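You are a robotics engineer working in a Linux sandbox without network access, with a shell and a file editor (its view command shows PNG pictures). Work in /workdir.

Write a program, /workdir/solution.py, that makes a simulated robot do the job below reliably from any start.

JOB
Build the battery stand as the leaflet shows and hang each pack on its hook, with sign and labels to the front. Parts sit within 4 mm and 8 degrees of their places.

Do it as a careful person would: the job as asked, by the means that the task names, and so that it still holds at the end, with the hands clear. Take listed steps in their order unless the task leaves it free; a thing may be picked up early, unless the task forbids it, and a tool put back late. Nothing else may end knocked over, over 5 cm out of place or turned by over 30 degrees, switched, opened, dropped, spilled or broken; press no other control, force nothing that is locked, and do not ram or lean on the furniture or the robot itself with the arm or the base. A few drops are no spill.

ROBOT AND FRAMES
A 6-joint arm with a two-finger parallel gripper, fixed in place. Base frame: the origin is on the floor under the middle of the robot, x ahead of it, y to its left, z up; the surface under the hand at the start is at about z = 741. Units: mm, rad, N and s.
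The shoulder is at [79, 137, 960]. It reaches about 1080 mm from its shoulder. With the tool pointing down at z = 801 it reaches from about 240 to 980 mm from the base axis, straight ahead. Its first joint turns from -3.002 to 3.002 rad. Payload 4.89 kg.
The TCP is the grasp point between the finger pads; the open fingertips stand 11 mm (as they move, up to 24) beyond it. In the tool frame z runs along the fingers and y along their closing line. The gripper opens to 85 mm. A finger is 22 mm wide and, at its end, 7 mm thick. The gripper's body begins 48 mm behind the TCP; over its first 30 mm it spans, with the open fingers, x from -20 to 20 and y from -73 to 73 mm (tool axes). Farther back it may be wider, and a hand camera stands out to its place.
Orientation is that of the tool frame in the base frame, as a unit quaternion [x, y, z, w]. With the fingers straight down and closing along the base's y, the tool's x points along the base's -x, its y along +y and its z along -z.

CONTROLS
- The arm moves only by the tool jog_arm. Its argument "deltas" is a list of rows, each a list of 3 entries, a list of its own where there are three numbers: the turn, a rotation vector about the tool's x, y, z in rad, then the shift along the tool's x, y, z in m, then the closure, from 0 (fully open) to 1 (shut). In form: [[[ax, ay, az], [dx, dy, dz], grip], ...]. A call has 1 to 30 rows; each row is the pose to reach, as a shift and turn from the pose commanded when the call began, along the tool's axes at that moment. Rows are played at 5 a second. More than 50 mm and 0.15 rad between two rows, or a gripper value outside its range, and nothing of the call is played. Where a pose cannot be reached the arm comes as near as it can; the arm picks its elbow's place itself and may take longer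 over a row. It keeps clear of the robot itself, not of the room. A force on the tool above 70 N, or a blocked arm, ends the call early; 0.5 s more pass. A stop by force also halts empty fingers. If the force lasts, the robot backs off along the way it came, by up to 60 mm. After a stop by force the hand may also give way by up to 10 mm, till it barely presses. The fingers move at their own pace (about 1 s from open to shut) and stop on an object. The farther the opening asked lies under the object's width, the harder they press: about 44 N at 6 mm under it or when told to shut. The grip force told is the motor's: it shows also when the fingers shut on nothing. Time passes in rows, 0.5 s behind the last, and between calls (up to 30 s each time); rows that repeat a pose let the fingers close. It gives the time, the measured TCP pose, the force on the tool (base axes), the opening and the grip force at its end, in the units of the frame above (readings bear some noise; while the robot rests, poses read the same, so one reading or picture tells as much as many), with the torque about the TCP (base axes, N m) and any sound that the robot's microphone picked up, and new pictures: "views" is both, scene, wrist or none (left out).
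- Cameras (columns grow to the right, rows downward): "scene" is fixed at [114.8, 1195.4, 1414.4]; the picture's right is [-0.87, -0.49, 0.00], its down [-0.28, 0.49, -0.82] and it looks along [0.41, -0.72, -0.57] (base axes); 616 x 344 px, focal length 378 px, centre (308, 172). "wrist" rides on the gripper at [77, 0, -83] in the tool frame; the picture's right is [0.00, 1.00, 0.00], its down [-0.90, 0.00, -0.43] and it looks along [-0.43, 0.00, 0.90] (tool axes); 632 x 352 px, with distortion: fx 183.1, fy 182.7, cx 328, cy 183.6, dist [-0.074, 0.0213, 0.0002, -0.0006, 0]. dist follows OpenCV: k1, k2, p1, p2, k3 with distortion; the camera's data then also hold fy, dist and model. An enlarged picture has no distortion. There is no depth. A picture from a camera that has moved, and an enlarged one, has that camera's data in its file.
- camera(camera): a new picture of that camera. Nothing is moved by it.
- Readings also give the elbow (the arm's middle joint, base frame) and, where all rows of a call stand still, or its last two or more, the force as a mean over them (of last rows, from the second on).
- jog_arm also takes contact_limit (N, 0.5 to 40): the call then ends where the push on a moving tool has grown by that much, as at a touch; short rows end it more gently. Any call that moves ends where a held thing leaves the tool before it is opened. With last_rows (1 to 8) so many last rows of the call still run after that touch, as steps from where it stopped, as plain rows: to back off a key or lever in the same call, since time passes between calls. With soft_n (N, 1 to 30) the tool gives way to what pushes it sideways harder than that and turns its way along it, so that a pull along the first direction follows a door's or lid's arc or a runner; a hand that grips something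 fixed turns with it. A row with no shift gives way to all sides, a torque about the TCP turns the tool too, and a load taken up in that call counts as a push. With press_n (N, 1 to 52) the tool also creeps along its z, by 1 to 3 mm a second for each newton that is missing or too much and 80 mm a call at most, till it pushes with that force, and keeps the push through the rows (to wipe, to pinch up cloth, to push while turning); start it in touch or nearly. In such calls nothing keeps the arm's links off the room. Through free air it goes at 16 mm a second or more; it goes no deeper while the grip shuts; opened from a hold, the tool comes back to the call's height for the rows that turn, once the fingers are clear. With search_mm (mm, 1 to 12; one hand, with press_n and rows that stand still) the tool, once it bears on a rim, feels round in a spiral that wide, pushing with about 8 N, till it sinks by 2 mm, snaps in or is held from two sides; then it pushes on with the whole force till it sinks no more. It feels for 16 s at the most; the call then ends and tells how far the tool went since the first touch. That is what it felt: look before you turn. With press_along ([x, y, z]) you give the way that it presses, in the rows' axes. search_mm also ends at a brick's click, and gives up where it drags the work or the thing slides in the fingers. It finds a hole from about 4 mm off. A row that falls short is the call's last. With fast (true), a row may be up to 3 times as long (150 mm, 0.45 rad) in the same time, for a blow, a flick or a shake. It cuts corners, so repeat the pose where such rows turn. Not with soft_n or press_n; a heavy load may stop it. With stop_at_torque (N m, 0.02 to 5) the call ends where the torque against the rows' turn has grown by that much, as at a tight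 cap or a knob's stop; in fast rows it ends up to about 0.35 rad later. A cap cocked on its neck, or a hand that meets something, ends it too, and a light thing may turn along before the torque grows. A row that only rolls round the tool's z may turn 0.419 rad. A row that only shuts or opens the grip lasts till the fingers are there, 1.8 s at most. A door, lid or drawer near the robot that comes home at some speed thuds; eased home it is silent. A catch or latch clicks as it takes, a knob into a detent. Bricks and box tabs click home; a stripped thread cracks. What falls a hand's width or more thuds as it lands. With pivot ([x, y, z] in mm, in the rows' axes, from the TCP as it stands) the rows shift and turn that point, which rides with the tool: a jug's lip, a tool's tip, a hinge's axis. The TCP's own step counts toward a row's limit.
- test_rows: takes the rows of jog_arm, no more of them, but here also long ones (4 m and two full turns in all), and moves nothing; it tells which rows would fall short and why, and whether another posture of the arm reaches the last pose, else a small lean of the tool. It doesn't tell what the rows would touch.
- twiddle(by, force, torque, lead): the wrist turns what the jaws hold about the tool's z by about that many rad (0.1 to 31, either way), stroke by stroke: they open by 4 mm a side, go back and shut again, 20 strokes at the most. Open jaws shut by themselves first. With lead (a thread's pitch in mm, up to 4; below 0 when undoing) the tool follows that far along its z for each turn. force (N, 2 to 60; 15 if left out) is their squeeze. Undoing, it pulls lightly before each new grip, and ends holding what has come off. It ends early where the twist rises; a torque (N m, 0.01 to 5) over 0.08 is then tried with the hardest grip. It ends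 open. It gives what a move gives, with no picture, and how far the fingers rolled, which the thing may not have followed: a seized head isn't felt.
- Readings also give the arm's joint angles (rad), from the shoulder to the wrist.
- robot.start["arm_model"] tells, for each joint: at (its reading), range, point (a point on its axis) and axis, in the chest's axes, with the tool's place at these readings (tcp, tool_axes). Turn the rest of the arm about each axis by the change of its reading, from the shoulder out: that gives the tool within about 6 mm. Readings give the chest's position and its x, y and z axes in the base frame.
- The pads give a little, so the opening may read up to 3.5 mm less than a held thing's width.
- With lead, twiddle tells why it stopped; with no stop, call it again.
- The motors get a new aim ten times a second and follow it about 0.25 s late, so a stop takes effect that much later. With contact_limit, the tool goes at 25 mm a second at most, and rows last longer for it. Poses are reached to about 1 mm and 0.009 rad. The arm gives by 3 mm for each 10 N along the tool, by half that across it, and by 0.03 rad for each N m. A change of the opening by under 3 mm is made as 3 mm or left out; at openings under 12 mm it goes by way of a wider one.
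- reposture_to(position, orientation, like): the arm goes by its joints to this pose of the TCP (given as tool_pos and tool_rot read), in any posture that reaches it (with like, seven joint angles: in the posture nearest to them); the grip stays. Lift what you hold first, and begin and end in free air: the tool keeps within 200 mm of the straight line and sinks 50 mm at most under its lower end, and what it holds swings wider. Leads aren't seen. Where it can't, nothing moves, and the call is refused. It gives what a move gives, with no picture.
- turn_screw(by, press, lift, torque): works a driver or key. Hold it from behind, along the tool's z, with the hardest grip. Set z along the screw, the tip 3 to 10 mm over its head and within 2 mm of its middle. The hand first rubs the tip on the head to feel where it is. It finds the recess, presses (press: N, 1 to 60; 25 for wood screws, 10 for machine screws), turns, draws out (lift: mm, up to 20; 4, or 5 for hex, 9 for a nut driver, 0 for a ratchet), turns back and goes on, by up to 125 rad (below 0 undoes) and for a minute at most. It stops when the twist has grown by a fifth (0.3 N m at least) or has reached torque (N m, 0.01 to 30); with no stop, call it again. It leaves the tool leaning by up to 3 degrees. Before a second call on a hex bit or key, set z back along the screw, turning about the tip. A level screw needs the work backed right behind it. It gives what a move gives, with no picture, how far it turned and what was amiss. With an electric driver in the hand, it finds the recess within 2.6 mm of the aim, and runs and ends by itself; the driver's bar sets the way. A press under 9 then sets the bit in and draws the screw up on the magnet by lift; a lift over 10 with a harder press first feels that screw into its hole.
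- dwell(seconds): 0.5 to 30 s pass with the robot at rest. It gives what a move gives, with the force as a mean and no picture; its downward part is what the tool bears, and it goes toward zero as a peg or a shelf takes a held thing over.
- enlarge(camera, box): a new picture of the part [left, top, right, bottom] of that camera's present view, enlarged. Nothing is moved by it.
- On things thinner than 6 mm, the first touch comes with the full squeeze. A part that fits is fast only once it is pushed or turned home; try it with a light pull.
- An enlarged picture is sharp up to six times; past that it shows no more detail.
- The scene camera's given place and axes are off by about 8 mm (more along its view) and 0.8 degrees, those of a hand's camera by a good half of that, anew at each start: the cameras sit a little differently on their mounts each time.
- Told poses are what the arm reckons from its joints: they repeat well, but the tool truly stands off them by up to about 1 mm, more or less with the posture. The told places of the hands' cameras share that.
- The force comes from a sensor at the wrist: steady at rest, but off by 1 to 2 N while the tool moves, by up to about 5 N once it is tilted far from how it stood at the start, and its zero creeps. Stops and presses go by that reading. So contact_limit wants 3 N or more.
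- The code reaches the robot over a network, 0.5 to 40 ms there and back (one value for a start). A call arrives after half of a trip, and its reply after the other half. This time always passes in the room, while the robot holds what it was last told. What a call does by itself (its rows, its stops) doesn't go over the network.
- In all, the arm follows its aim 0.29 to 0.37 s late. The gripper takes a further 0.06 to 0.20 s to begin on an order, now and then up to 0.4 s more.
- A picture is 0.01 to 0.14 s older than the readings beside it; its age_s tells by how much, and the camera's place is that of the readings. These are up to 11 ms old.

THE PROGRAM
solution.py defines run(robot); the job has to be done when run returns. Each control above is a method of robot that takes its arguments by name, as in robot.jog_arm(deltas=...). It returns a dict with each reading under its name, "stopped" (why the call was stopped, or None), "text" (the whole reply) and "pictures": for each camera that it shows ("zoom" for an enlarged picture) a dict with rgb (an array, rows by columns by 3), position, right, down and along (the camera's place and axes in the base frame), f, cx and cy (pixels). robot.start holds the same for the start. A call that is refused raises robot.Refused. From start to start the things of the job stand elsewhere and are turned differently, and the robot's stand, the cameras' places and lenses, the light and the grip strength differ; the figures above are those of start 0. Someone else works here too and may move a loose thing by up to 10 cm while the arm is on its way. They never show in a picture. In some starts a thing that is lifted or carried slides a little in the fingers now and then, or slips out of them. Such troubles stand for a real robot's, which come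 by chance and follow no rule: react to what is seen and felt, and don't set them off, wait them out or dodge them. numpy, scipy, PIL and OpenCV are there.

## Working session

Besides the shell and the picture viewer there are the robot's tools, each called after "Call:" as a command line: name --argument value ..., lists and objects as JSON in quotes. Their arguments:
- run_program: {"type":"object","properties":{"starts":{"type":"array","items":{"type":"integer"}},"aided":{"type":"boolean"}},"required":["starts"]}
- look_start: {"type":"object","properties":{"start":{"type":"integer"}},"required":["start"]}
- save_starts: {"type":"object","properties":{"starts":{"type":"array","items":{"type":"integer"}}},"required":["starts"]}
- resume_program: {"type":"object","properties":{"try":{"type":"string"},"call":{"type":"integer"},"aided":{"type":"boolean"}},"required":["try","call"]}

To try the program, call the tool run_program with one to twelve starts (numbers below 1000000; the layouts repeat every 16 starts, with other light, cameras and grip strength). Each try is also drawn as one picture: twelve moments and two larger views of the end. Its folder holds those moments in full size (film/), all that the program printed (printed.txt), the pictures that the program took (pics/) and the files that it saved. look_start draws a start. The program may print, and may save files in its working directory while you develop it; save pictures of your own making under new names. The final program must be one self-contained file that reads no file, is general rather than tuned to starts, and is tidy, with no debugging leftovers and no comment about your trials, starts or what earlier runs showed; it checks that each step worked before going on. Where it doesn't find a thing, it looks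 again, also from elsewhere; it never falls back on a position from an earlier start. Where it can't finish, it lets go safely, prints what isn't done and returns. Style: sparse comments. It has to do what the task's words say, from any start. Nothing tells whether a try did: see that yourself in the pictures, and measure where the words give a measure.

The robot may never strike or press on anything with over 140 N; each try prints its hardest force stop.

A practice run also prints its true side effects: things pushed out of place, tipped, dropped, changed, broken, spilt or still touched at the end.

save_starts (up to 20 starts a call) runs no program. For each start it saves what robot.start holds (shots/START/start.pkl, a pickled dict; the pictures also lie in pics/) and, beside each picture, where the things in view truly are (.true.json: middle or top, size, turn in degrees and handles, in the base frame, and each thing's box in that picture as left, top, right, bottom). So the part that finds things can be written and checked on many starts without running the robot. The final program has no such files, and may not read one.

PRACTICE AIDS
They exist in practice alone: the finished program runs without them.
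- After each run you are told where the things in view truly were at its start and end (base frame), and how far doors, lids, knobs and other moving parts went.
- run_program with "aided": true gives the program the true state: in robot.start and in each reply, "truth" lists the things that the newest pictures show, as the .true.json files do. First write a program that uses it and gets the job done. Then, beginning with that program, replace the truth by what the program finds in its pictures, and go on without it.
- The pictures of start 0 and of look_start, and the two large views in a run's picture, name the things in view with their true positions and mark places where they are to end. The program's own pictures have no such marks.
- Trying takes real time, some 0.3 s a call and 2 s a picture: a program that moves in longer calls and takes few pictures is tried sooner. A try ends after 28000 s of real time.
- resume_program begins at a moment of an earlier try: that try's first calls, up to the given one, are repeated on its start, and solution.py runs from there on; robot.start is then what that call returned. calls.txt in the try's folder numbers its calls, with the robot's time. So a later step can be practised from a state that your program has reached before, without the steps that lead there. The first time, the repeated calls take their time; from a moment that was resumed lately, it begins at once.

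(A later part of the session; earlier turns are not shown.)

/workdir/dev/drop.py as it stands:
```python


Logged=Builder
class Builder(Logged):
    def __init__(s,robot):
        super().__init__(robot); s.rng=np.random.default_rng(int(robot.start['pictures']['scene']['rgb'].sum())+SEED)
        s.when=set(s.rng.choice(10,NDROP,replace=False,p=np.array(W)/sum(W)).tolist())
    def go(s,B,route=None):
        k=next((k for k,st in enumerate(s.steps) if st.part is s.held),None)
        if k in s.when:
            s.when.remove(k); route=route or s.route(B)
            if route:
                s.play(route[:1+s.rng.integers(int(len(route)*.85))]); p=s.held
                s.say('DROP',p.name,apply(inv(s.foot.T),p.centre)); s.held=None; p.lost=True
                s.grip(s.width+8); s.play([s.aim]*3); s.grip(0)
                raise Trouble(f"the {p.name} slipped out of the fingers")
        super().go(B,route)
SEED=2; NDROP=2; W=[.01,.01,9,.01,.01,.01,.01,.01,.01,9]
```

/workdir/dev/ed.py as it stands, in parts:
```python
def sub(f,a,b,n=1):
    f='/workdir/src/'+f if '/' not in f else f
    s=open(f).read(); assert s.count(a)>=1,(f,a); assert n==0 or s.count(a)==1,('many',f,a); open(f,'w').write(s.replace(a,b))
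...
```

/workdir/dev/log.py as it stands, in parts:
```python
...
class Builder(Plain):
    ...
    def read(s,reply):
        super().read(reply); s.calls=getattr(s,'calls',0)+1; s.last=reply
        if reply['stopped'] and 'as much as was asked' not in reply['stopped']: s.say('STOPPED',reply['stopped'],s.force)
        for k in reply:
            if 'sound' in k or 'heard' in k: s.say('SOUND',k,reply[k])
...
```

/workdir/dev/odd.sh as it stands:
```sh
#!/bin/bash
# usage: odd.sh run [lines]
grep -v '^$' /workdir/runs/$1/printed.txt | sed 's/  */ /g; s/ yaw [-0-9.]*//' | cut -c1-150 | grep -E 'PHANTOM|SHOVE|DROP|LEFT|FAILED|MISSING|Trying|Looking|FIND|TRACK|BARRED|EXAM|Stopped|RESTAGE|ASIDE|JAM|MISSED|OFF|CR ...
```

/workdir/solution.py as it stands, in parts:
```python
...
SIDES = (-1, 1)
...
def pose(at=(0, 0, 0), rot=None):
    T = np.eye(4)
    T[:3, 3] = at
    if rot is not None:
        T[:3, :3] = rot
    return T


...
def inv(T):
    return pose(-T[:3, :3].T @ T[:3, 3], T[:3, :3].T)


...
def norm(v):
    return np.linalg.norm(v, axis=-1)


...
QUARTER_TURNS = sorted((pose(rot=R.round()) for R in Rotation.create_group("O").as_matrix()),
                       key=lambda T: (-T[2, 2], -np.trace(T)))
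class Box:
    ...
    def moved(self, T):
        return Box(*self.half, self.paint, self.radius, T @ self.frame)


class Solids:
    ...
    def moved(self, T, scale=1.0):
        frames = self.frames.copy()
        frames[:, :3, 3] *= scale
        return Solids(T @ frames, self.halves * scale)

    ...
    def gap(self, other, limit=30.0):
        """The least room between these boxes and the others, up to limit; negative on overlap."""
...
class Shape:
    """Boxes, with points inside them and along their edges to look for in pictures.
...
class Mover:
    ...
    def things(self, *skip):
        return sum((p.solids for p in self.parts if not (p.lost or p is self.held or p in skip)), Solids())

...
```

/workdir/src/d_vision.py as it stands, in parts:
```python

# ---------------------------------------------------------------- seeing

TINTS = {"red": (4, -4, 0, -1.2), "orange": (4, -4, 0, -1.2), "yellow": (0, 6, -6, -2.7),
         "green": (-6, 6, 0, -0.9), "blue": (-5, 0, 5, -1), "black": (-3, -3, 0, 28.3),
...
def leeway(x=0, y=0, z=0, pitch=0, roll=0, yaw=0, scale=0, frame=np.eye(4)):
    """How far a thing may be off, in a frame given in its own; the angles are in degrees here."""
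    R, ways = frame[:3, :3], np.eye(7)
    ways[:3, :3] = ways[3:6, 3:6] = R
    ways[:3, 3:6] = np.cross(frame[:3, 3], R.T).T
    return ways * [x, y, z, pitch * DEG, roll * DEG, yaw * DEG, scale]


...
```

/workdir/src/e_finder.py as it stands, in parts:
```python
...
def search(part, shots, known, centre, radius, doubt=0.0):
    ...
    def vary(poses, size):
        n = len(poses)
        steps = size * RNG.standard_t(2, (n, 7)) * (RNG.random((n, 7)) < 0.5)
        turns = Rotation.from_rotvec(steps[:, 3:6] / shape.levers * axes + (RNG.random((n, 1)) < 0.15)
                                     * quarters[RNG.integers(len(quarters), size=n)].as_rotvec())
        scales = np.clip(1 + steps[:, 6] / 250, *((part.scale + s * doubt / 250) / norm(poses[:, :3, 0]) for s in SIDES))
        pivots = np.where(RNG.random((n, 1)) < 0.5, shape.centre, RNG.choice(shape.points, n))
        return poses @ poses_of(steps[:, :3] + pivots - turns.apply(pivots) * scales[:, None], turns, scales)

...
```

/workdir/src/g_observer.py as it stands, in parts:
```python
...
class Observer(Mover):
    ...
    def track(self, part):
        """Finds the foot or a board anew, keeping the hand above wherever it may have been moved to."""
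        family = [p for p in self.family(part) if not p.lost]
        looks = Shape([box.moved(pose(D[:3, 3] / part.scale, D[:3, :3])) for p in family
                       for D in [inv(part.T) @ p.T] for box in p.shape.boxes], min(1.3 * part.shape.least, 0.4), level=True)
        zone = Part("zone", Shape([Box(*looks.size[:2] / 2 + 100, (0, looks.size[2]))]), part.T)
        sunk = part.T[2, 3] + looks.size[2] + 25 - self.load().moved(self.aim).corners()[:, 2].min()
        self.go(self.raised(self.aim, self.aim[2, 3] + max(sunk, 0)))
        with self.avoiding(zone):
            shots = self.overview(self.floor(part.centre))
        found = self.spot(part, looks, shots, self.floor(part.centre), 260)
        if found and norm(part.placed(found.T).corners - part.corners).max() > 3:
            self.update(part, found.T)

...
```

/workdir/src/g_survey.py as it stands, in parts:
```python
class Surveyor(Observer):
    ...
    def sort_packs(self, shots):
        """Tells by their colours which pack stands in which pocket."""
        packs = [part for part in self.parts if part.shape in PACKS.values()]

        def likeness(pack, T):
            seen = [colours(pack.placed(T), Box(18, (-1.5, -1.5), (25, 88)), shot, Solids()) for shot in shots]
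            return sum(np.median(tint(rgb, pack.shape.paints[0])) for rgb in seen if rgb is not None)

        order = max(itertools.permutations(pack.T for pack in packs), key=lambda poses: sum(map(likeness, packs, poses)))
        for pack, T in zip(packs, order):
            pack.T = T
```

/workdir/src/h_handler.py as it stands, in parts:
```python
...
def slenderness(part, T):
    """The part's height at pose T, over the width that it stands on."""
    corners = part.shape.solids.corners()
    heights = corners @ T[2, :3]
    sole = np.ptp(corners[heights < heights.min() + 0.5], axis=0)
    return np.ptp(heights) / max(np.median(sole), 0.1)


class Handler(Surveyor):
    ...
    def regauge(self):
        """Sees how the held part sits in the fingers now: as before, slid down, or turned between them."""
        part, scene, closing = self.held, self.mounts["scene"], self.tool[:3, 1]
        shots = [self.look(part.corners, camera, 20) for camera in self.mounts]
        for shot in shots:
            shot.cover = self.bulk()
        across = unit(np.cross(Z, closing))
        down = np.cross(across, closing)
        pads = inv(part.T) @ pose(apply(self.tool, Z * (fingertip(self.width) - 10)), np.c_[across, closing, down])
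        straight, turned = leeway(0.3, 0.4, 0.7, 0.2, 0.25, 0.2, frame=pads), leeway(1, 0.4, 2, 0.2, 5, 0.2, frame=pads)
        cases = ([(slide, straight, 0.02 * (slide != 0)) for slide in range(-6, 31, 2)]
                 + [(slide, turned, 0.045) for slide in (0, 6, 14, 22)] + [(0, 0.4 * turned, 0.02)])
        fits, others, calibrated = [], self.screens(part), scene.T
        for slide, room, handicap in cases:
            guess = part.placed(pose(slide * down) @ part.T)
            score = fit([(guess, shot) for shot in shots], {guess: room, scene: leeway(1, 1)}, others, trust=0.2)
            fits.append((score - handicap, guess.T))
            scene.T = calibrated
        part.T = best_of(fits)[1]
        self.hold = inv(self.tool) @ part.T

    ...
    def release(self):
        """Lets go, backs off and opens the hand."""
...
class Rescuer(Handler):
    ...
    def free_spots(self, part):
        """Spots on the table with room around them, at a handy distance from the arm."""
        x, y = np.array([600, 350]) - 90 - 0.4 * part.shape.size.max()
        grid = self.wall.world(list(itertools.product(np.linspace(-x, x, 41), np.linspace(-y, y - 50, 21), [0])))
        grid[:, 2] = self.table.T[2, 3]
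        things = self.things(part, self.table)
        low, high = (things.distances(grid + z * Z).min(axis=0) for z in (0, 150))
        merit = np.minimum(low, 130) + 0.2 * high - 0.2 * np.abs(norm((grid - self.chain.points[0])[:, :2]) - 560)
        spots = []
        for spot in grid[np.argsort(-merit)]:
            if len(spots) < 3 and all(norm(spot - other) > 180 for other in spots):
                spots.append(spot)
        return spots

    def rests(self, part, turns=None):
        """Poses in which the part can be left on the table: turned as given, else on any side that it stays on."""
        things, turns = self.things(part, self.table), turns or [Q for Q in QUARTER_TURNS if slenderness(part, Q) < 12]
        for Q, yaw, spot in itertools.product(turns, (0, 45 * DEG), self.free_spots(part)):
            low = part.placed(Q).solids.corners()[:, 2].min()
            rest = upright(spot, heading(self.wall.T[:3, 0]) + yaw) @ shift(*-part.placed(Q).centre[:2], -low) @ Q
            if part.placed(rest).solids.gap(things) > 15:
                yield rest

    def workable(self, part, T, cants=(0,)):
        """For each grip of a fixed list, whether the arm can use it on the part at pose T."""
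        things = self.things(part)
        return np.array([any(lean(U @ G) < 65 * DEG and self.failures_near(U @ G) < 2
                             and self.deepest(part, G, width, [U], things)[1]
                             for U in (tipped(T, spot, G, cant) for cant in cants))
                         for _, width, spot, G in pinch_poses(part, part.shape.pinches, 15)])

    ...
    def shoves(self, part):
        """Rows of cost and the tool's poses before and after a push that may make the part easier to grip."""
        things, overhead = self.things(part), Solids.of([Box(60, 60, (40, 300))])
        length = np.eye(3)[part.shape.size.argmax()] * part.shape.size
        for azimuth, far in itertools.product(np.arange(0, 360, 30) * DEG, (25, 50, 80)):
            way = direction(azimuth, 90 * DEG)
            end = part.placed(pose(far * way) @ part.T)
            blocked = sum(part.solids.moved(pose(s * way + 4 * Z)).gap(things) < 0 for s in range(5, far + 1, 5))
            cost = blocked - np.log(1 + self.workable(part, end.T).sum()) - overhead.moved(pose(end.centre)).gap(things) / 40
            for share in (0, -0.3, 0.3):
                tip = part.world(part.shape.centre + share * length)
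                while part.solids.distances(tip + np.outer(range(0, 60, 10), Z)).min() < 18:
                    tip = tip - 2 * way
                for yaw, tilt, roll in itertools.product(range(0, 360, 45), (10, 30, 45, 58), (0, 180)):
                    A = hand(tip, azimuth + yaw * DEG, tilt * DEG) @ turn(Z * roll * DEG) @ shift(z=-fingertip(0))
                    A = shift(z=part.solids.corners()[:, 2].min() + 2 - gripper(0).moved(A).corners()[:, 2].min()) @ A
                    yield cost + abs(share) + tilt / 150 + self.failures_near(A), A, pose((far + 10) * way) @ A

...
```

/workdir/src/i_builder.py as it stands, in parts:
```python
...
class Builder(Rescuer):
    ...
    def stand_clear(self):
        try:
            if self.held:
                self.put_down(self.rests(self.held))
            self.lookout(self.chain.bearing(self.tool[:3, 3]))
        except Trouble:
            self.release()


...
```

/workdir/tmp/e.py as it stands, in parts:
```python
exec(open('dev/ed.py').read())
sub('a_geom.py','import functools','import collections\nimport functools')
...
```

```bash
cd /workdir && python - <<'E'
exec(open('dev/ed.py').read())
sub('src/e_finder.py','''        scales = np.clip(1 + steps[:, 6] / 250, *((part.scale + s * doubt / 250) / norm(poses[:, :3, 0]) for s in SIDES))
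''','''        limits = [(part.scale + s * doubt / 250) / norm(poses[:, :3, 0]) for s in SIDES]
        scales = np.clip(1 + steps[:, 6] / 250, *limits)
''')
sub('src/g_observer.py','''        looks = Shape([box.moved(pose(D[:3, 3] / part.scale, D[:3, :3])) for p in family
                       for D in [inv(part.T) @ p.T] for box in p.shape.boxes], min(1.3 * part.shape.least, 0.4), level=True)
''','''        boxes = [box.moved(pose(D[:3, 3] / part.scale, D[:3, :3]))
                 for p in family for D in [inv(part.T) @ p.T] for box in p.shape.boxes]
        looks = Shape(boxes, least=min(1.3 * part.shape.least, 0.4), level=True)
''')
sub('src/g_survey.py','''        order = max(itertools.permutations(pack.T for pack in packs), key=lambda poses: sum(map(likeness, packs, poses)))
        for pack, T in zip(packs, order):
''','''        orders = itertools.permutations(pack.T for pack in packs)
        for pack, T in zip(packs, max(orders, key=lambda poses: sum(map(likeness, packs, poses)))):
''')
sub('src/h_handler.py','''        straight, turned = leeway(0.3, 0.4, 0.7, 0.2, 0.25, 0.2, frame=pads), leeway(1, 0.4, 2, 0.2, 5, 0.2, frame=pads)
''','''        straight = leeway(0.3, 0.4, 0.7, 0.2, 0.25, 0.2, frame=pads)
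        turned = leeway(1, 0.4, 2, 0.2, 5, 0.2, frame=pads)
''')
sub('src/h_handler.py','''        things, turns = self.things(part, self.table), turns or [Q for Q in QUARTER_TURNS if slenderness(part, Q) < 12]
''','''        things = self.things(part, self.table)
        turns = turns or [Q for Q in QUARTER_TURNS if slenderness(part, Q) < 12]
''')
sub('src/h_handler.py','''            cost = blocked - np.log(1 + self.workable(part, end.T).sum()) - overhead.moved(pose(end.centre)).gap(things) / 40
''','''            room = overhead.moved(pose(end.centre)).gap(things)
            cost = blocked - np.log(1 + self.workable(part, end.T).sum()) - room / 40
''')
sub('src/d_vision.py','''
# ---------------------------------------------------------------- seeing''','''

# ---------------------------------------------------------------- seeing''')
sub('src/i_builder.py','''        except Trouble:
            self.release()
''','''        except (Trouble, self.robot.Refused):
            self.release()
''')
E
sed -i '$d' dev/drop.py; echo 'SEED=7; NDROP=2; W=[1.3,1.3,.5,1,1,1,1.3,1.3,1.3,.5]' >> dev/drop.py
cat src/*.py > tmp/final.py; python -m pyflakes tmp/final.py 2>&1 | head; python -m pycodestyle --max-line-length=120 tmp/final.py 2>&1 | head; cat src/*.py dev/log.py dev/drop.py > solution.py; python -c "import solution"; rm -rf keep/src025; cp -r src keep/src025
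```

```text
python3.13: No module named pyflakes
python3.13: No module named pycodestyle
```

Call:
run_program --starts '[33,35,36,37,38,39,40,41,42,44,59,62]' --aided true

```text
start 33: the program ran to its end; ended at 1099 s after 705 calls; force stops 0; side effects: none; picture: runs/026_start33/film.png
truly, at the start (base frame, mm): stand foot middle [496.0, 434.0, 760.0], turned -50.0 degrees; forked post middle [671.0, 748.0, 828.0], turned -101.0 degrees; forked post middle [652.0, 652.0, 828.0], turned -101.0 degrees; cross bar middle [545.0, 723.0, 756.0], turned -101.0 degrees; header sign middle [604.0, 711.0, 776.0], turned -101.0 degrees; display hook middle [540.0, 246.0, 770.0], turned -94.0 degrees; battery pack middle [629.0, 165.0, 788.0], turned -94.0 degrees; display hook middle [535.0, 170.0, 770.0], turned -94.0 degrees; battery pack middle [624.0, 89.0, 788.0], turned -94.0 degrees; display hook middle [530.0, 94.0, 770.0], turned -94.0 degrees; battery pack middle [633.0, 240.0, 788.0], turned -94.0 degrees; hook and battery board middle [575.0, 168.0, 756.0], turned -94.0 degrees
truly, at the end (base frame, mm): stand foot middle [496.0, 434.0, 760.0], turned -50.0 degrees; forked post middle [580.0, 377.0, 832.0], turned -50.0 degrees; forked post middle [456.0, 527.0, 832.0], turned -50.0 degrees; cross bar middle [517.0, 451.0, 894.0], turned -50.0 degrees; header sign middle [516.0, 450.0, 935.0], turned -50.0 degrees; display hook middle [461.0, 478.0, 894.0], turned -50.0 degrees; battery pack middle [458.0, 475.0, 851.0], turned -51.0 degrees; display hook middle [497.0, 434.0, 894.0], turned -50.0 degrees; battery pack middle [493.0, 432.0, 851.0], turned -51.0 degrees; display hook middle [533.0, 391.0, 894.0],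 turned -50.0 degrees; battery pack middle [529.0, 389.0, 851.0], turned -51.0 degrees; hook and battery board middle [574.0, 168.0, 756.0], turned -94.0 degrees

start 35: the program ran to its end; ended at 1288 s after 778 calls; force stops 0; side effects: none; picture: runs/026_start35/film.png
truly, at the start (base frame, mm): stand foot middle [565.0, 221.0, 754.0], turned 129.0 degrees; forked post middle [432.0, 561.0, 822.0], turned -47.0 degrees; forked post middle [498.0, 490.0, 822.0], turned -47.0 degrees; cross bar middle [379.0, 446.0, 751.0], turned -47.0 degrees; header sign middle [423.0, 486.0, 771.0], turned -47.0 degrees; display hook middle [731.0, 104.0, 765.0], turned -47.0 degrees; battery pack middle [850.0, 112.0, 782.0], turned -47.0 degrees; display hook middle [782.0, 49.0, 765.0], turned -47.0 degrees; battery pack middle [901.0, 57.0, 782.0], turned -47.0 degrees; display hook middle [833.0, -6.0, 765.0], turned -47.0 degrees; battery pack middle [799.0, 167.0, 782.0], turned -47.0 degrees
truly, at the end (base frame, mm): stand foot middle [565.0, 221.0, 754.0], turned 129.0 degrees; forked post middle [604.0, 129.0, 826.0], turned -51.0 degrees; forked post middle [482.0, 278.0, 826.0], turned -51.0 degrees; cross bar middle [544.0, 204.0, 887.0], turned -51.0 degrees; header sign middle [545.0, 205.0, 928.0], turned 129.0 degrees; display hook middle [599.0, 177.0, 887.0], turned 129.0 degrees; battery pack middle [603.0, 180.0, 844.0], turned 130.0 degrees; display hook middle [564.0, 220.0, 887.0], turned 129.0 degrees; battery pack middle [568.0, 223.0, 844.0], turned 130.0 degrees; display hook middle [529.0, 262.0, 887.0], turned 129.0 degrees; battery pack middle [532.0, 265.0, 844.0], turned 129.0 degrees; hook and battery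 board middle [810.0, 75.0, 751.0], turned -46.0 degrees

start 36: the program ran to its end; ended at 1245 s after 751 calls; force stops 0; side effects: none; picture: runs/026_start36/film.png
truly, at the start (base frame, mm): stand foot middle [412.0, 454.0, 766.0], turned -58.0 degrees; forked post middle [262.0, 787.0, 836.0], turned -47.0 degrees; forked post middle [330.0, 714.0, 836.0], turned -47.0 degrees; cross bar middle [207.0, 668.0, 762.0], turned -47.0 degrees; header sign middle [252.0, 710.0, 783.0], turned -47.0 degrees; display hook middle [594.0, 304.0, 776.0], turned -44.0 degrees; battery pack middle [716.0, 319.0, 795.0], turned -44.0 degrees; display hook middle [650.0, 250.0, 776.0], turned -44.0 degrees; battery pack middle [772.0, 265.0, 795.0], turned -44.0 degrees; display hook middle [705.0, 196.0, 776.0], turned -44.0 degrees; battery pack middle [660.0, 373.0, 795.0], turned -44.0 degrees; hook and battery board middle [678.0, 280.0, 762.0], turned -44.0 degrees
truly, at the end (base frame, mm): stand foot middle [412.0, 454.0, 766.0], turned -58.0 degrees; forked post middle [490.0, 385.0, 840.0], turned -58.0 degrees; forked post middle [384.0, 554.0, 840.0], turned -58.0 degrees; cross bar middle [436.0, 469.0, 903.0], turned -58.0 degrees; header sign middle [434.0, 468.0, 945.0], turned -58.0 degrees; display hook middle [383.0, 503.0, 903.0], turned -58.0 degrees; battery pack middle [379.0, 502.0, 859.0], turned -58.0 degrees; display hook middle [413.0, 455.0, 903.0], turned -58.0 degrees; battery pack middle [409.0, 453.0, 859.0], turned -58.0 degrees; display hook middle [444.0, 406.0, 903.0], turned -58.0 degrees; battery pack middle [441.0, 403.0, 859.0], turned -58.0 degrees; hook and battery board middle [678.0, 280.0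, 762.0], turned -44.0 degrees

start 37: the program ran to its end; ended at 1022 s after 658 calls; force stops 0; side effects: none; picture: runs/026_start37/film.png
truly, at the start (base frame, mm): stand foot middle [528.0, 340.0, 756.0], turned 80.0 degrees; forked post middle [581.0, 674.0, 823.0], turned -86.0 degrees; forked post middle [587.0, 580.0, 823.0], turned -86.0 degrees; cross bar middle [469.0, 620.0, 753.0], turned -86.0 degrees; header sign middle [527.0, 624.0, 772.0], turned -86.0 degrees; display hook middle [500.0, 131.0, 766.0], turned -89.0 degrees; battery pack middle [593.0, 60.0, 783.0], turned -89.0 degrees; display hook middle [502.0, 58.0, 766.0], turned -89.0 degrees; battery pack middle [595.0, -14.0, 783.0], turned -89.0 degrees; display hook middle [504.0, -16.0, 766.0], turned -89.0 degrees; battery pack middle [591.0, 134.0, 783.0], turned -89.0 degrees; hook and battery board middle [541.0, 59.0, 752.0], turned -89.0 degrees
truly, at the end (base frame, mm): stand foot middle [528.0, 340.0, 756.0], turned 80.0 degrees; forked post middle [486.0, 252.0, 827.0], turned -100.0 degrees; forked post middle [517.0, 438.0, 827.0], turned 80.0 degrees; cross bar middle [502.0, 345.0, 886.0], turned -100.0 degrees; header sign middle [504.0, 344.0, 926.0], turned 80.0 degrees; display hook middle [518.0, 287.0, 886.0], turned 80.0 degrees; battery pack middle [522.0, 287.0, 844.0], turned 80.0 degrees; display hook middle [527.0, 341.0, 886.0], turned 80.0 degrees; battery pack middle [532.0, 340.0, 844.0], turned 80.0 degrees; display hook middle [536.0, 394.0, 886.0], turned 80.0 degrees; battery pack middle [540.0, 393.0, 844.0], turned 80.0 degrees

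start 38: the program ran to its end; ended at 1319 s after 827 calls; force stops 0; side effects: none; picture: runs/026_start38/film.png
truly, at the start (base frame, mm): stand foot middle [663.0, 211.0, 766.0], turned 23.0 degrees; forked post middle [792.0, 540.0, 835.0], turned -86.0 degrees; forked post middle [798.0, 443.0, 835.0], turned -86.0 degrees; cross bar middle [677.0, 484.0, 763.0], turned -86.0 degrees; header sign middle [737.0, 488.0, 783.0], turned -86.0 degrees; display hook middle [669.0, 6.0, 776.0], turned -94.0 degrees; battery pack middle [757.0, -76.0, 794.0], turned -94.0 degrees; display hook middle [664.0, -70.0, 776.0], turned -94.0 degrees; battery pack middle [752.0, -152.0, 794.0], turned -94.0 degrees; display hook middle [658.0, -146.0, 776.0], turned -94.0 degrees; battery pack middle [762.0, 0.0, 794.0], turned -94.0 degrees; hook and battery board middle [704.0, -73.0, 762.0], turned -94.0 degrees
truly, at the end (base frame, mm): stand foot middle [663.0, 211.0, 766.0], turned 23.0 degrees; forked post middle [563.0, 199.0, 839.0], turned -157.0 degrees; forked post middle [742.0, 274.0, 839.0], turned -157.0 degrees; cross bar middle [654.0, 236.0, 900.0], turned 23.0 degrees; header sign middle [653.0, 234.0, 941.0], turned 23.0 degrees; display hook middle [611.0, 190.0, 900.0], turned 23.0 degrees; battery pack middle [613.0, 186.0, 857.0], turned 24.0 degrees; display hook middle [663.0, 212.0, 900.0], turned 23.0 degrees; battery pack middle [665.0, 208.0, 857.0], turned 23.0 degrees; display hook middle [716.0, 234.0, 900.0], turned 23.0 degrees; battery pack middle [717.0, 230.0, 857.0], turned 23.0 degrees

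start 39: the program ran to its end; ended at 1508 s after 890 calls; force stops 0; side effects: none; picture: runs/026_start39/film.png
truly, at the start (base frame, mm): stand foot middle [603.0, 443.0, 754.0], turned 20.0 degrees; forked post middle [669.0, 737.0, 819.0], turned -87.0 degrees; forked post middle [674.0, 645.0, 819.0], turned -87.0 degrees; cross bar middle [559.0, 685.0, 750.0], turned -87.0 degrees; header sign middle [616.0, 688.0, 769.0], turned -87.0 degrees; display hook middle [586.0, 200.0, 764.0], turned -88.0 degrees; battery pack middle [678.0, 132.0, 781.0], turned -88.0 degrees; display hook middle [589.0, 128.0, 764.0], turned -88.0 degrees; battery pack middle [681.0, 59.0, 781.0], turned -88.0 degrees; display hook middle [592.0, 56.0, 764.0], turned -88.0 degrees; battery pack middle [675.0, 204.0, 781.0], turned -88.0 degrees; hook and battery board middle [627.0, 130.0, 750.0], turned -88.0 degrees
truly, at the end (base frame, mm): stand foot middle [603.0, 443.0, 754.0], turned 20.0 degrees; forked post middle [506.0, 437.0, 823.0], turned -160.0 degrees; forked post middle [681.0, 499.0, 823.0], turned -160.0 degrees; cross bar middle [594.0, 467.0, 881.0], turned -160.0 degrees; header sign middle [594.0, 466.0, 921.0], turned 20.0 degrees; display hook middle [551.0, 426.0, 882.0], turned 20.0 degrees; battery pack middle [553.0, 421.0, 840.0], turned 19.0 degrees; display hook middle [602.0, 444.0, 882.0], turned 20.0 degrees; battery pack middle [604.0, 440.0, 840.0], turned 20.0 degrees; display hook middle [654.0, 462.0, 882.0], turned 20.0 degrees; battery pack middle [655.0, 459.0, 841.0], turned 20.0 degrees; hook and battery board middle [628.0, 131.0, 750.0], turned -88.0 degrees

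start 40: the program ran to its end; ended at 2356 s after 1093 calls; force stops 0; side effects: none; picture: runs/026_start40/film.png
truly, at the start (base frame, mm): stand foot middle [216.0, 609.0, 766.0], turned 51.0 degrees; forked post middle [61.0, 920.0, 832.0], turned -48.0 degrees; forked post middle [122.0, 850.0, 832.0], turned -48.0 degrees; cross bar middle [7.0, 810.0, 763.0], turned -48.0 degrees; header sign middle [50.0, 848.0, 782.0], turned -48.0 degrees; display hook middle [333.0, 478.0, 776.0], turned -53.0 degrees; battery pack middle [448.0, 473.0, 793.0], turned -53.0 degrees; display hook middle [376.0, 420.0, 776.0], turned -53.0 degrees; battery pack middle [491.0, 415.0, 793.0], turned -53.0 degrees; display hook middle [420.0, 362.0, 776.0], turned -53.0 degrees; battery pack middle [405.0, 531.0, 793.0], turned -53.0 degrees
truly, at the end (base frame, mm): stand foot middle [215.0, 609.0, 766.0], turned 51.0 degrees; forked post middle [135.0, 555.0, 835.0], turned -129.0 degrees; forked post middle [0.0, 903.0, 832.0], turned -11.0 degrees; cross bar middle [358.0, 205.0, 755.0], turned 132.0 degrees; header sign middle [-57.0, 857.0, 782.0], turned -11.0 degrees; display hook middle [333.0, 478.0, 776.0], turned -53.0 degrees; battery pack middle [448.0, 473.0, 793.0], turned -53.0 degrees; display hook middle [376.0, 420.0, 776.0], turned -53.0 degrees; battery pack middle [491.0, 415.0, 793.0], turned -53.0 degrees; display hook middle [420.0, 362.0, 776.0], turned -53.0 degrees; battery pack middle [405.0, 531.0, 793.0], turned -53.0 degrees; hook and battery board middle [407.0, 443.0, 762.0], turned -53.0 degrees

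start 41: the program ran to its end; ended at 1590 s after 944 calls; force stops 0; side effects: none; picture: runs/026_start41/film.png
truly, at the start (base frame, mm): stand foot middle [470.0, -357.0, 770.0], turned -122.0 degrees; forked post middle [788.0, -197.0, 836.0], turned -134.0 degrees; forked post middle [723.0, -264.0, 836.0], turned -134.0 degrees; cross bar middle [673.0, -152.0, 767.0], turned -134.0 degrees; header sign middle [715.0, -192.0, 786.0], turned -134.0 degrees; display hook middle [341.0, -505.0, 780.0], turned -136.0 degrees; battery pack middle [351.0, -620.0, 797.0], turned -136.0 degrees; display hook middle [288.0, -556.0, 780.0], turned -136.0 degrees; battery pack middle [299.0, -671.0, 797.0], turned -136.0 degrees; display hook middle [236.0, -607.0, 780.0], turned -136.0 degrees; battery pack middle [403.0, -569.0, 797.0], turned -136.0 degrees; hook and battery board middle [315.0, -584.0, 766.0], turned -136.0 degrees
truly, at the end (base frame, mm): stand foot middle [470.0, -357.0, 770.0], turned -122.0 degrees; forked post middle [443.0, -450.0, 840.0], turned -122.0 degrees; forked post middle [542.0, -292.0, 840.0], turned -122.0 degrees; cross bar middle [492.0, -370.0, 898.0], turned -122.0 degrees; header sign middle [491.0, -370.0, 938.0], turned -122.0 degrees; display hook middle [500.0, -311.0, 899.0], turned -122.0 degrees; battery pack middle [496.0, -310.0, 857.0], turned -122.0 degrees; display hook middle [471.0, -357.0, 899.0], turned -122.0 degrees; battery pack middle [467.0, -355.0, 857.0], turned -122.0 degrees; display hook middle [442.0, -402.0, 899.0], turned -122.0 degrees; battery pack middle [439.0, -400.0, 857.0], turned -122.0 degrees; frame parts board middle [715.0, -192.0, 763.0], turned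 -134.0 degrees

start 42: the program ran to its end; ended at 3072 s after 1352 calls; force stops 0; side effects: none; picture: runs/026_start42/film.png
truly, at the start (base frame, mm): stand foot middle [483.0, 360.0, 773.0], turned -41.0 degrees; forked post middle [542.0, 703.0, 840.0], turned -94.0 degrees; forked post middle [536.0, 608.0, 840.0], turned -94.0 degrees; cross bar middle [423.0, 663.0, 769.0], turned -94.0 degrees; header sign middle [482.0, 660.0, 789.0], turned -94.0 degrees; display hook middle [489.0, 167.0, 783.0], turned -92.0 degrees; battery pack middle [579.0, 90.0, 800.0], turned -92.0 degrees; display hook middle [487.0, 93.0, 783.0], turned -92.0 degrees; battery pack middle [577.0, 16.0, 800.0], turned -92.0 degrees; display hook middle [485.0, 18.0, 783.0], turned -92.0 degrees; battery pack middle [581.0, 165.0, 800.0], turned -92.0 degrees; hook and battery board middle [527.0, 92.0, 769.0], turned -92.0 degrees
truly, at the end (base frame, mm): stand foot middle [483.0, 360.0, 773.0], turned -41.0 degrees; forked post middle [574.0, 319.0, 844.0], turned 139.0 degrees; forked post middle [496.0, 716.0, 764.0], turned 179.0 degrees; cross bar middle [419.0, 670.0, 769.0], turned -91.0 degrees; header sign middle [478.0, 669.0, 789.0], turned -91.0 degrees; display hook middle [489.0, 167.0, 783.0], turned -92.0 degrees; battery pack middle [579.0, 90.0, 800.0], turned -92.0 degrees; display hook middle [487.0, 93.0, 783.0], turned -92.0 degrees; battery pack middle [577.0, 16.0, 800.0], turned -92.0 degrees; display hook middle [485.0, 18.0, 783.0], turned -92.0 degrees; battery pack middle [581.0, 165.0, 800.0], turned -92.0 degrees; hook and battery board middle [527.0, 92.0, 769.0], turned -92.0 degrees

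start 44: the program ran to its end; ended at 2786 s after 1385 calls; force stops 0; side effects: none; picture: runs/026_start44/film.png
truly, at the start (base frame, mm): stand foot middle [543.0, 322.0, 761.0], turned 83.0 degrees; forked post middle [655.0, 648.0, 832.0], turned -91.0 degrees; forked post middle [653.0, 548.0, 832.0], turned -91.0 degrees; cross bar middle [532.0, 600.0, 758.0], turned -91.0 degrees; header sign middle [594.0, 599.0, 778.0], turned -91.0 degrees; display hook middle [546.0, 89.0, 772.0], turned -87.0 degrees; battery pack middle [647.0, 17.0, 790.0], turned -87.0 degrees; display hook middle [551.0, 11.0, 772.0], turned -87.0 degrees; battery pack middle [652.0, -61.0, 790.0], turned -87.0 degrees; display hook middle [556.0, -67.0, 772.0], turned -87.0 degrees; battery pack middle [642.0, 95.0, 790.0], turned -87.0 degrees; hook and battery board middle [592.0, 13.0, 757.0], turned -87.0 degrees
truly, at the end (base frame, mm): stand foot middle [543.0, 322.0, 761.0], turned 83.0 degrees; forked post middle [501.0, 227.0, 836.0], turned -97.0 degrees; forked post middle [525.0, 425.0, 836.0], turned -97.0 degrees; cross bar middle [513.0, 325.0, 899.0], turned -97.0 degrees; header sign middle [594.0, 599.0, 778.0], turned -91.0 degrees; display hook middle [531.0, 264.0, 901.0], turned 83.0 degrees; battery pack middle [647.0, 29.0, 790.0], turned -85.0 degrees; display hook middle [539.0, 322.0, 901.0], turned 83.0 degrees; battery pack middle [655.0, -49.0, 790.0], turned -87.0 degrees; display hook middle [626.0, -4.0, 778.0], turned 42.0 degrees; battery pack middle [641.0, 107.0, 790.0], turned -85.0 degrees; hook and battery board middle [593.0, 25.0, 757.0], turned -85.0 degrees

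start 59: the program ran to its end; ended at 1086 s after 746 calls; force stops 0; side effects: none; picture: runs/026_start59/film.png
truly, at the start (base frame, mm): stand foot middle [582.0, 237.0, 760.0], turned 33.0 degrees; forked post middle [765.0, 566.0, 826.0], turned -96.0 degrees; forked post middle [755.0, 473.0, 826.0], turned -96.0 degrees; cross bar middle [631.0, 513.0, 757.0], turned 85.0 degrees; header sign middle [704.0, 525.0, 776.0], turned -96.0 degrees; display hook middle [619.0, 52.0, 770.0], turned -101.0 degrees; battery pack middle [693.0, -37.0, 787.0], turned -101.0 degrees; display hook middle [605.0, -19.0, 770.0], turned -101.0 degrees; battery pack middle [678.0, -108.0, 787.0], turned -101.0 degrees; display hook middle [591.0, -91.0, 770.0], turned -101.0 degrees; battery pack middle [707.0, 34.0, 787.0], turned -101.0 degrees; hook and battery board middle [642.0, -27.0, 757.0], turned -101.0 degrees
truly, at the end (base frame, mm): stand foot middle [582.0, 237.0, 760.0], turned 33.0 degrees; forked post middle [489.0, 209.0, 830.0], turned -147.0 degrees; forked post middle [645.0, 311.0, 830.0], turned -147.0 degrees; cross bar middle [567.0, 259.0, 888.0], turned 33.0 degrees; header sign middle [568.0, 259.0, 928.0], turned 33.0 degrees; display hook middle [534.0, 208.0, 889.0], turned 33.0 degrees; battery pack middle [537.0, 205.0, 848.0], turned 35.0 degrees; display hook middle [580.0, 238.0, 889.0], turned 33.0 degrees; battery pack middle [582.0, 235.0, 848.0], turned 34.0 degrees; display hook middle [625.0, 268.0, 889.0], turned 33.0 degrees; battery pack middle [627.0, 265.0, 848.0], turned 32.0 degrees; hook and battery board middle [641.0, -27.0, 757.0], turned -101.0 degrees

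start 62: the program ran to its end; ended at 1004 s after 656 calls; force stops 0; side effects: none; picture: runs/026_start62/film.png
truly, at the start (base frame, mm): stand foot middle [553.0, 426.0, 766.0], turned 26.0 degrees; forked post middle [577.0, 785.0, 832.0], turned -87.0 degrees; forked post middle [582.0, 692.0, 832.0], turned -87.0 degrees; cross bar middle [466.0, 732.0, 763.0], turned -87.0 degrees; header sign middle [524.0, 735.0, 782.0], turned -87.0 degrees; display hook middle [514.0, 251.0, 776.0], turned -87.0 degrees; battery pack middle [608.0, 184.0, 793.0], turned -87.0 degrees; display hook middle [518.0, 178.0, 776.0], turned -87.0 degrees; battery pack middle [612.0, 111.0, 793.0], turned -87.0 degrees; display hook middle [522.0, 105.0, 776.0], turned -87.0 degrees; battery pack middle [604.0, 257.0, 793.0], turned -87.0 degrees
truly, at the end (base frame, mm): stand foot middle [553.0, 426.0, 766.0], turned 26.0 degrees; forked post middle [457.0, 410.0, 836.0], turned -154.0 degrees; forked post middle [625.0, 491.0, 836.0], turned -154.0 degrees; cross bar middle [541.0, 450.0, 895.0], turned -154.0 degrees; header sign middle [542.0, 449.0, 934.0], turned 26.0 degrees; display hook middle [503.0, 404.0, 895.0], turned 26.0 degrees; battery pack middle [505.0, 400.0, 853.0], turned 25.0 degrees; display hook middle [552.0, 428.0, 895.0], turned 26.0 degrees; battery pack middle [553.0, 425.0, 854.0], turned 25.0 degrees; display hook middle [601.0, 451.0, 895.0], turned 26.0 degrees; battery pack middle [602.0, 448.0, 854.0], turned 26.0 degrees; hook and battery board middle [556.0, 181.0, 762.0], turned -87.0 degrees
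```

```bash
cd /workdir; for s in 40 42 44; do echo "== $s"; bash dev/odd.sh 026_start$s 42 | grep -v -E 'SOUND|FIND' | cut -c1-135; done
```

```text
== 40
[58] DROP post [-12.9 109.8 186.9]
Trying again: the post slipped out of the fingers.
[89] EXAMINE post [ 44.5 598.9 751.2] 0.69 [ 86.7 667.9 750.6][ 87.5 -24.2 -25. ] ERR [-0.2 0.9 0.5] tilt 89.8/90
[144] DROP post [128.1 224.2 157.2]
Trying again: the post slipped out of the fingers.
Trying again: the arm fell short.
Trying again: the arm fell short.
[195] EXAMINE post [ 9.7 827. 764.4] 0.22 [ 59.4 764.4 767. ][-80.6 -40.9 16.4] ERR [-115.8 33.5 70.9] tilt 89.9/0 BIG
[216] EXAMINE post [133.4 739.6 753.1] 0.24 [ 34.4 884.1 763. ][ -70.5 109.4 -120.8] ERR [ 6.8 92.7 -11.5] tilt 94.2/0 BIG
[226] EXAMINE post [152. 730.8 779.9] 0.35 [ 30.4 882.6 752.2][88.4 27.1 30.9] ERR [-57.5 -78.8 -18.8] tilt 91.0/0 BIG
[244] EXAMINE post [ 70.6 815.3 760.3] 0.05 [131.4 753.4 756.1][-77. -46.3 10.3] ERR [-77.8 47.6 18.3] tilt 89.7/0 BIG
[253] EXAMINE post [ 6.9 827.7 760.7] 0.22 [-163.3 818.5 762.9][ -84.3 81.8 -108.5] ERR [ 52.6 117.1 0. ] tilt 92.7/6 BIG
[273] EXAMINE post [421.2 412.3 769.7] 0.05 [504.6 389.9 750.9][ 74.1 -102.7 -126.5] ERR [-114. -183.2 -271.7] tilt 90.0/0 BIG
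[273] RESTAGE post [ 0. 1. -0.] [-230.9 5.8 6. ]
[273] SHOVE post
Trying again: the fingers can't get at the post.
[288] measure post 0.03 MISSING ERR [ 23.9 -80.4 117.5] tilt 91.0/0 BIG 
[297] EXAMINE post [ 79. 817.9 750.8] 0.29 [ 35.9 833.6 761.3][-88.5 -43. 73.5] ERR [-28.5 86.8 19.4] tilt 89.4/0 BIG
[317] EXAMINE post [-84.5 816.4 751.7] 0.30 [-189.8 843.2 748.6][116.7 -12.6 115.9] ERR [-91.3 107.3 -76.9] tilt 89.7/0 BIG
[328] EXAMINE post [-121.7 827.4 752.3] 0.42 [-32.6 797. 749. ][-13.4 -89.2 -12.5] ERR [ -84.1 -112.3 75.1] tilt 89.9/0 BIG
[347] EXAMINE post [ -7.8 787.6 774.9] 0.33 [-143.9 829.5 744.9][-61.2 79.9 -82.5] ERR [111.3 87.7 -31. ] tilt 89.1/0 BIG
[358] EXAMINE post [-89.2 814.4 752. ] 0.41 [-35.6 797.9 748.8][-13.1 -89. -12.9] ERR [ -83.4 -112.8 77.9] tilt 89.7/0 BIG
[377] EXAMINE post [-107.8 823.3 753.3] 0.37 [-189. 843.1 748.6][117.2 -14.4 117.1] ERR [-87.8 109.7 -76.5] tilt 89.7/0 BIG
[397] EXAMINE post [417.4 408.6 750.7] 0.18 [458.3 337.9 742.3][-88.3 -15.4 41.5] ERR [ 149. 33.8 -289.1] tilt 87.1/0 BIG
[407] EXAMINE post [392.7 448.4 765.1] 0.13 [443.5 383.1 776.1][-94.3 -12.5 45.8] ERR [ 156.6 9.9 -240.8] tilt 91.7/0 BIG
Trying again: something is in the way of the post.
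[427] RESTAGE post [-1. 0.1 0. ] [-359.8 -133.3 7.8]
Trying again: the fingers missed the post.
[459] EXAMINE post [-110.8 821. 755.1] 0.28 [-192. 847.1 749.6][ 12. 89.2 -15. ] ERR [ 85.1 -110.7 -80.2] tilt 89.7/0 BIG
[477] EXAMINE post [-83.7 813.3 757.7] 0.28 [-174.8 841.8 747.9][116.5 -13.7 116.2] ERR [-90.4 107.7 -62.1] tilt 89.6/0 BIG
[487] EXAMINE post [-113.6 822.4 759.5] 0.29 [-188.4 845.9 748.8][ 11.3 89.4 -15.7] ERR [ 87.8 -109.4 -76.3] tilt 89.7/0 BIG
[506] EXAMINE post [-88.1 792.6 757.6] 0.42 [-20.2 795.4 749.9][ -8.5 -89.9 -18.4] ERR [ -69.1 -120.5 62.1] tilt 89.7/0 BIG
[515] EXAMINE post [-54.7 780.3 762.2] 0.37 [-177.2 845.4 752. ][64.9 65.9 42.6] ERR [ -80.8 -110. -65.1] tilt 89.7/0 BIG
[535] EXAMINE post [-112.7 826.9 753.2] 0.37 [-191. 846.4 748.9][116.7 -14.1 116.4] ERR [-88.7 108.9 -79. ] tilt 89.6/0 BIG
[555] EXAMINE post [418. 408.5 751.9] 0.07 [510.9 377.3 753.5][-79.9 -30.1 26.4] ERR [ 189.9 59.9 -293.1] tilt 84.4/0 BIG
[565] EXAMINE post [401.9 435.3 762. ] 0.10 [354.2 502.3 755.2][ -47.6 106.3 -116. ] ERR [-163.8 46.3 248.9] tilt 89.2/0 BIG
== 42
[99] DROP post [-115.7 172.9 190.4]
Trying again: the post slipped out of the fingers.
[129] EXAMINE post [500.4 631.3 767.9] 0.55 [492.7 547.9 764.9][ 6.7 125.2 125.6] ERR [0.4 1.1 0.8] tilt 89.9/90
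[129] RESTAGE post [0. 1. 0.] [-255.7 17.6 14.6]
[129] SHOVE post
[136] LEFT [0. 1. 0.] [-264.4 18.1 15.3]
[152] EXAMINE post [499.5 639.5 765.8] 0.45 [506.4 726.6 765.9][90.5 -3.2 -4.4] ERR [-0.7 1.2 -0.6] tilt 90.5/90
[171] EXAMINE post [500.5 645.1 768.4] 0.57 [491.7 560.8 764.5][-89.2 7.3 -0.5] ERR [-1.2 -1.1 0.6] tilt 89.5/90
[171] RESTAGE post [-0.1 -1. 0. ] [-268.6 17.9 14.7]
[171] SHOVE post
[178] LEFT [-0.1 -1. 0. ] [-292.8 20. 14.8]
[193] EXAMINE post [499.2 668. 765.3] 0.46 [494. 590.5 764.7][-89.8 4.1 -2. ] ERR [-0.5 -0.9 0.5] tilt 89.9/90
[212] EXAMINE post [500. 673.6 766.6] 0.47 [493.5 590.4 764. ][ 4.4 124.9 125.8] ERR [0.8 0.6 0.4] tilt 89.6/90
[232] EXAMINE post [499.7 673.4 766.6] 0.43 [494.2 590.4 764.6][-89.9 3.3 -2.7] ERR [-0.3 -0.7 0.5] tilt 89.9/90
[243] EXAMINE post [650. 449.1 829. ] 0.27 [658.6 539.3 801.8][-100.6 7.3 18.1] ERR [129.3 -48.5 -76.1] tilt 100.3/90 BIG
[261] EXAMINE post [500.2 673.6 767. ] 0.45 [494. 590.3 764.7][-89.7 3.7 -2.5] ERR [-0.3 -1.1 0.3] tilt 89.7/90
[282] EXAMINE post [513.7 58.8 758.4] 0.17 [511. -2.8 755.5][-89. 8.7 6.6] ERR [ -39.6 93.3 -241. ] tilt 89.4/0 BIG
[292] EXAMINE post [514.8 104.2 757.7] 0.17 [510.8 -1.1 754.7][-88.6 10.4 8.2] ERR [ -36.3 93.8 -239.7] tilt 89.1/0 BIG
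[292] RESTAGE post [0. 1. 0.] [-298.2 20.4 14.1]
[292] SHOVE post
[301] LEFT [0. 1. 0.] [-322.4 22.5 14.2]
[318] EXAMINE post [499.4 697.7 764.7] 0.66 [496. 619.7 765.2][-90. 3.4 -2.2] ERR [ 0.2 -1.1 0.8] tilt 90.0/90
[318] RESTAGE post [-0. -1. -0.] [-327.3 24.7 14.6]
[318] SHOVE post
[326] LEFT [-0. -1. -0.] [-349.2 14.7 14.7]
[342] EXAMINE post [489.6 723.8 765.2] 0.45 [414.6 787.5 756.7][ 67.9 71.5 -73. ] ERR [ 12.1 -74.9 13. ] tilt 89.7/90 BIG
[360] EXAMINE post [413.5 687.7 770. ] 0.11 [412.3 607.1 768.1][ 1.3 126.1 127.2] ERR [ 74.4 5.1 -27.1] tilt 89.5/90 BIG
[370] EXAMINE post [413.2 653.4 771.3] 0.03 [409.9 571. 775. ][-71.3 -70.4 -70.4] ERR [ 8.1 -74.7 -64.3] tilt 91.6/90 BIG
[390] EXAMINE post [468.9 546.5 759. ] 0.35 [472.9 727.1 759.3][ 79.1 56.4 -55.7] ERR [ -0.2 -17.1 72.6] tilt 92.0/90 BIG
[410] EXAMINE post [412.4 635.6 765.8] -0.05 [392.8 558.7 763.5][-86.1 -8.9 -9.8] ERR [-91.4 -28.9 -74.2] tilt 86.5/90 BIG
[430] EXAMINE post [514.9 101.6 757.6] 0.10 [510.6 4.4 754.8][-88.7 10.4 8. ] ERR [ -35.8 94.2 -234.2] tilt 89.2/0 BIG
[439] EXAMINE post [514.4 58.1 760.1] 0.08 [513. 6. 765.4][ -11.7 -126.4 -118.8] ERR [ 39.3 -106.5 -225. ] tilt 93.6/0 BIG
[439] RESTAGE post [-1. -0.1 0. ] [-335.6 -63. 6.6]
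[439] SHOVE post
Trying again: the fingers can't get at the post.
[455] measure post 0.33 MISSING ERR [ 12.1 -74.9 13. ] tilt 89.7/90 BIG 
== 44
[57] DROP post [250.7 -10. 227. ]
Trying again: the post slipped out of the fingers.
[88] EXAMINE post [541. 507.3 775.1] 0.54 [575.4 583.8 753. ][ 74.1 44. -91.9] ERR [-0.5 -0.4 0.3] tilt 75.1/75
[193] DROP cross bar [ 31.2 24.5 260. ]
Trying again: the cross bar slipped out of the fingers.
[216] EXAMINE cross bar [513.4 327.3 899.1] 0.66 [528.1 327.2 837.8][ 101.8 -51.7 -102.6] ERR [-0.8 0.9 0.2] tilt 92.7/92
[229] confirm post 0.00 FAILED ERR [ 0.9 -0.2 0.4] tilt 1.1/1
[240] TRACK foot [0. 0. 0.][0. 0. 0.] ERR [0.1 0.5 0.9] tilt 0.0/0
[255] lower left 34.7 [-2.5 0.4 -3.2] [-0.06, -0.33, 0.26] JAM
[387] STOPPED stopped in row 12: the held thing left the tool; the commanded pose is now the measured one [-0.2 -0.2 0.3]
Trying again: the hook slipped out of the fingers.
[414] EXAMINE hook [615. -8.3 781.9] 0.47 [625.2 -18.2 752.4][-85.3 -35.5 35.1] ERR [ 0.7 -0.8 0.4] tilt 90.5/90
[414] RESTAGE hook [ 0. -1. -0.] [311.6 28.4 38.8]
[414] SHOVE hook
[422] LEFT [ 0. -1. -0.] [286.7 28.3 38.8]
[437] EXAMINE hook [615.1 16.6 778.8] 0.47 [628. -18.3 752.1][-83.4 -41.2 40.9] ERR [ 0.1 -0.6 0.3] tilt 90.4/90
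[437] RESTAGE hook [ 0. -1. -0.] [313. 30. 38.5]
[437] SHOVE hook
[445] LEFT [ 0. -1. -0.] [292.1 18.1 38.7]
[460] EXAMINE hook [604.9 11.3 778.7] 0.43 [627.3 -17.7 752. ][-83.2 -40.9 40.5] ERR [-0. -0.4 -0.2] tilt 90.1/90
[460] RESTAGE hook [ 0. -1. -0.] [312.5 29.4 38.4]
[460] SHOVE hook
[468] LEFT [ 0. -1. -0.] [333.5 17.5 38.1]
[483] EXAMINE hook [604.2 -30.1 778.1] 0.46 [627.5 -17.8 752.2][-82.8 -42.3 41.4] ERR [ 0.4 -0.7 0.2] tilt 90.3/90
[483] RESTAGE hook [ 0. -1. -0.] [312.9 29.3 38.6]
[483] SHOVE hook
[490] LEFT [ 0. -1. -0.] [337.3 29.7 38.6]
[506] EXAMINE hook [616.4 -33.9 778.6] 0.44 [632. -23.5 752.3][-83.1 -41.6 41.8] ERR [-0.2 -0.8 0.2] tilt 90.2/90
[506] RESTAGE hook [-0. -1. -0.] [318.4 34. 38.7]
[506] SHOVE hook
[513] LEFT [-0. -1. -0.] [381.3 34.7 38.8]
[529] EXAMINE hook [621.3 -78. 778.8] 0.48 [636.9 -29.2 752.1][-81.9 -43.1 43.7] ERR [-0.5 -0.7 0.2] tilt 89.6/90
```

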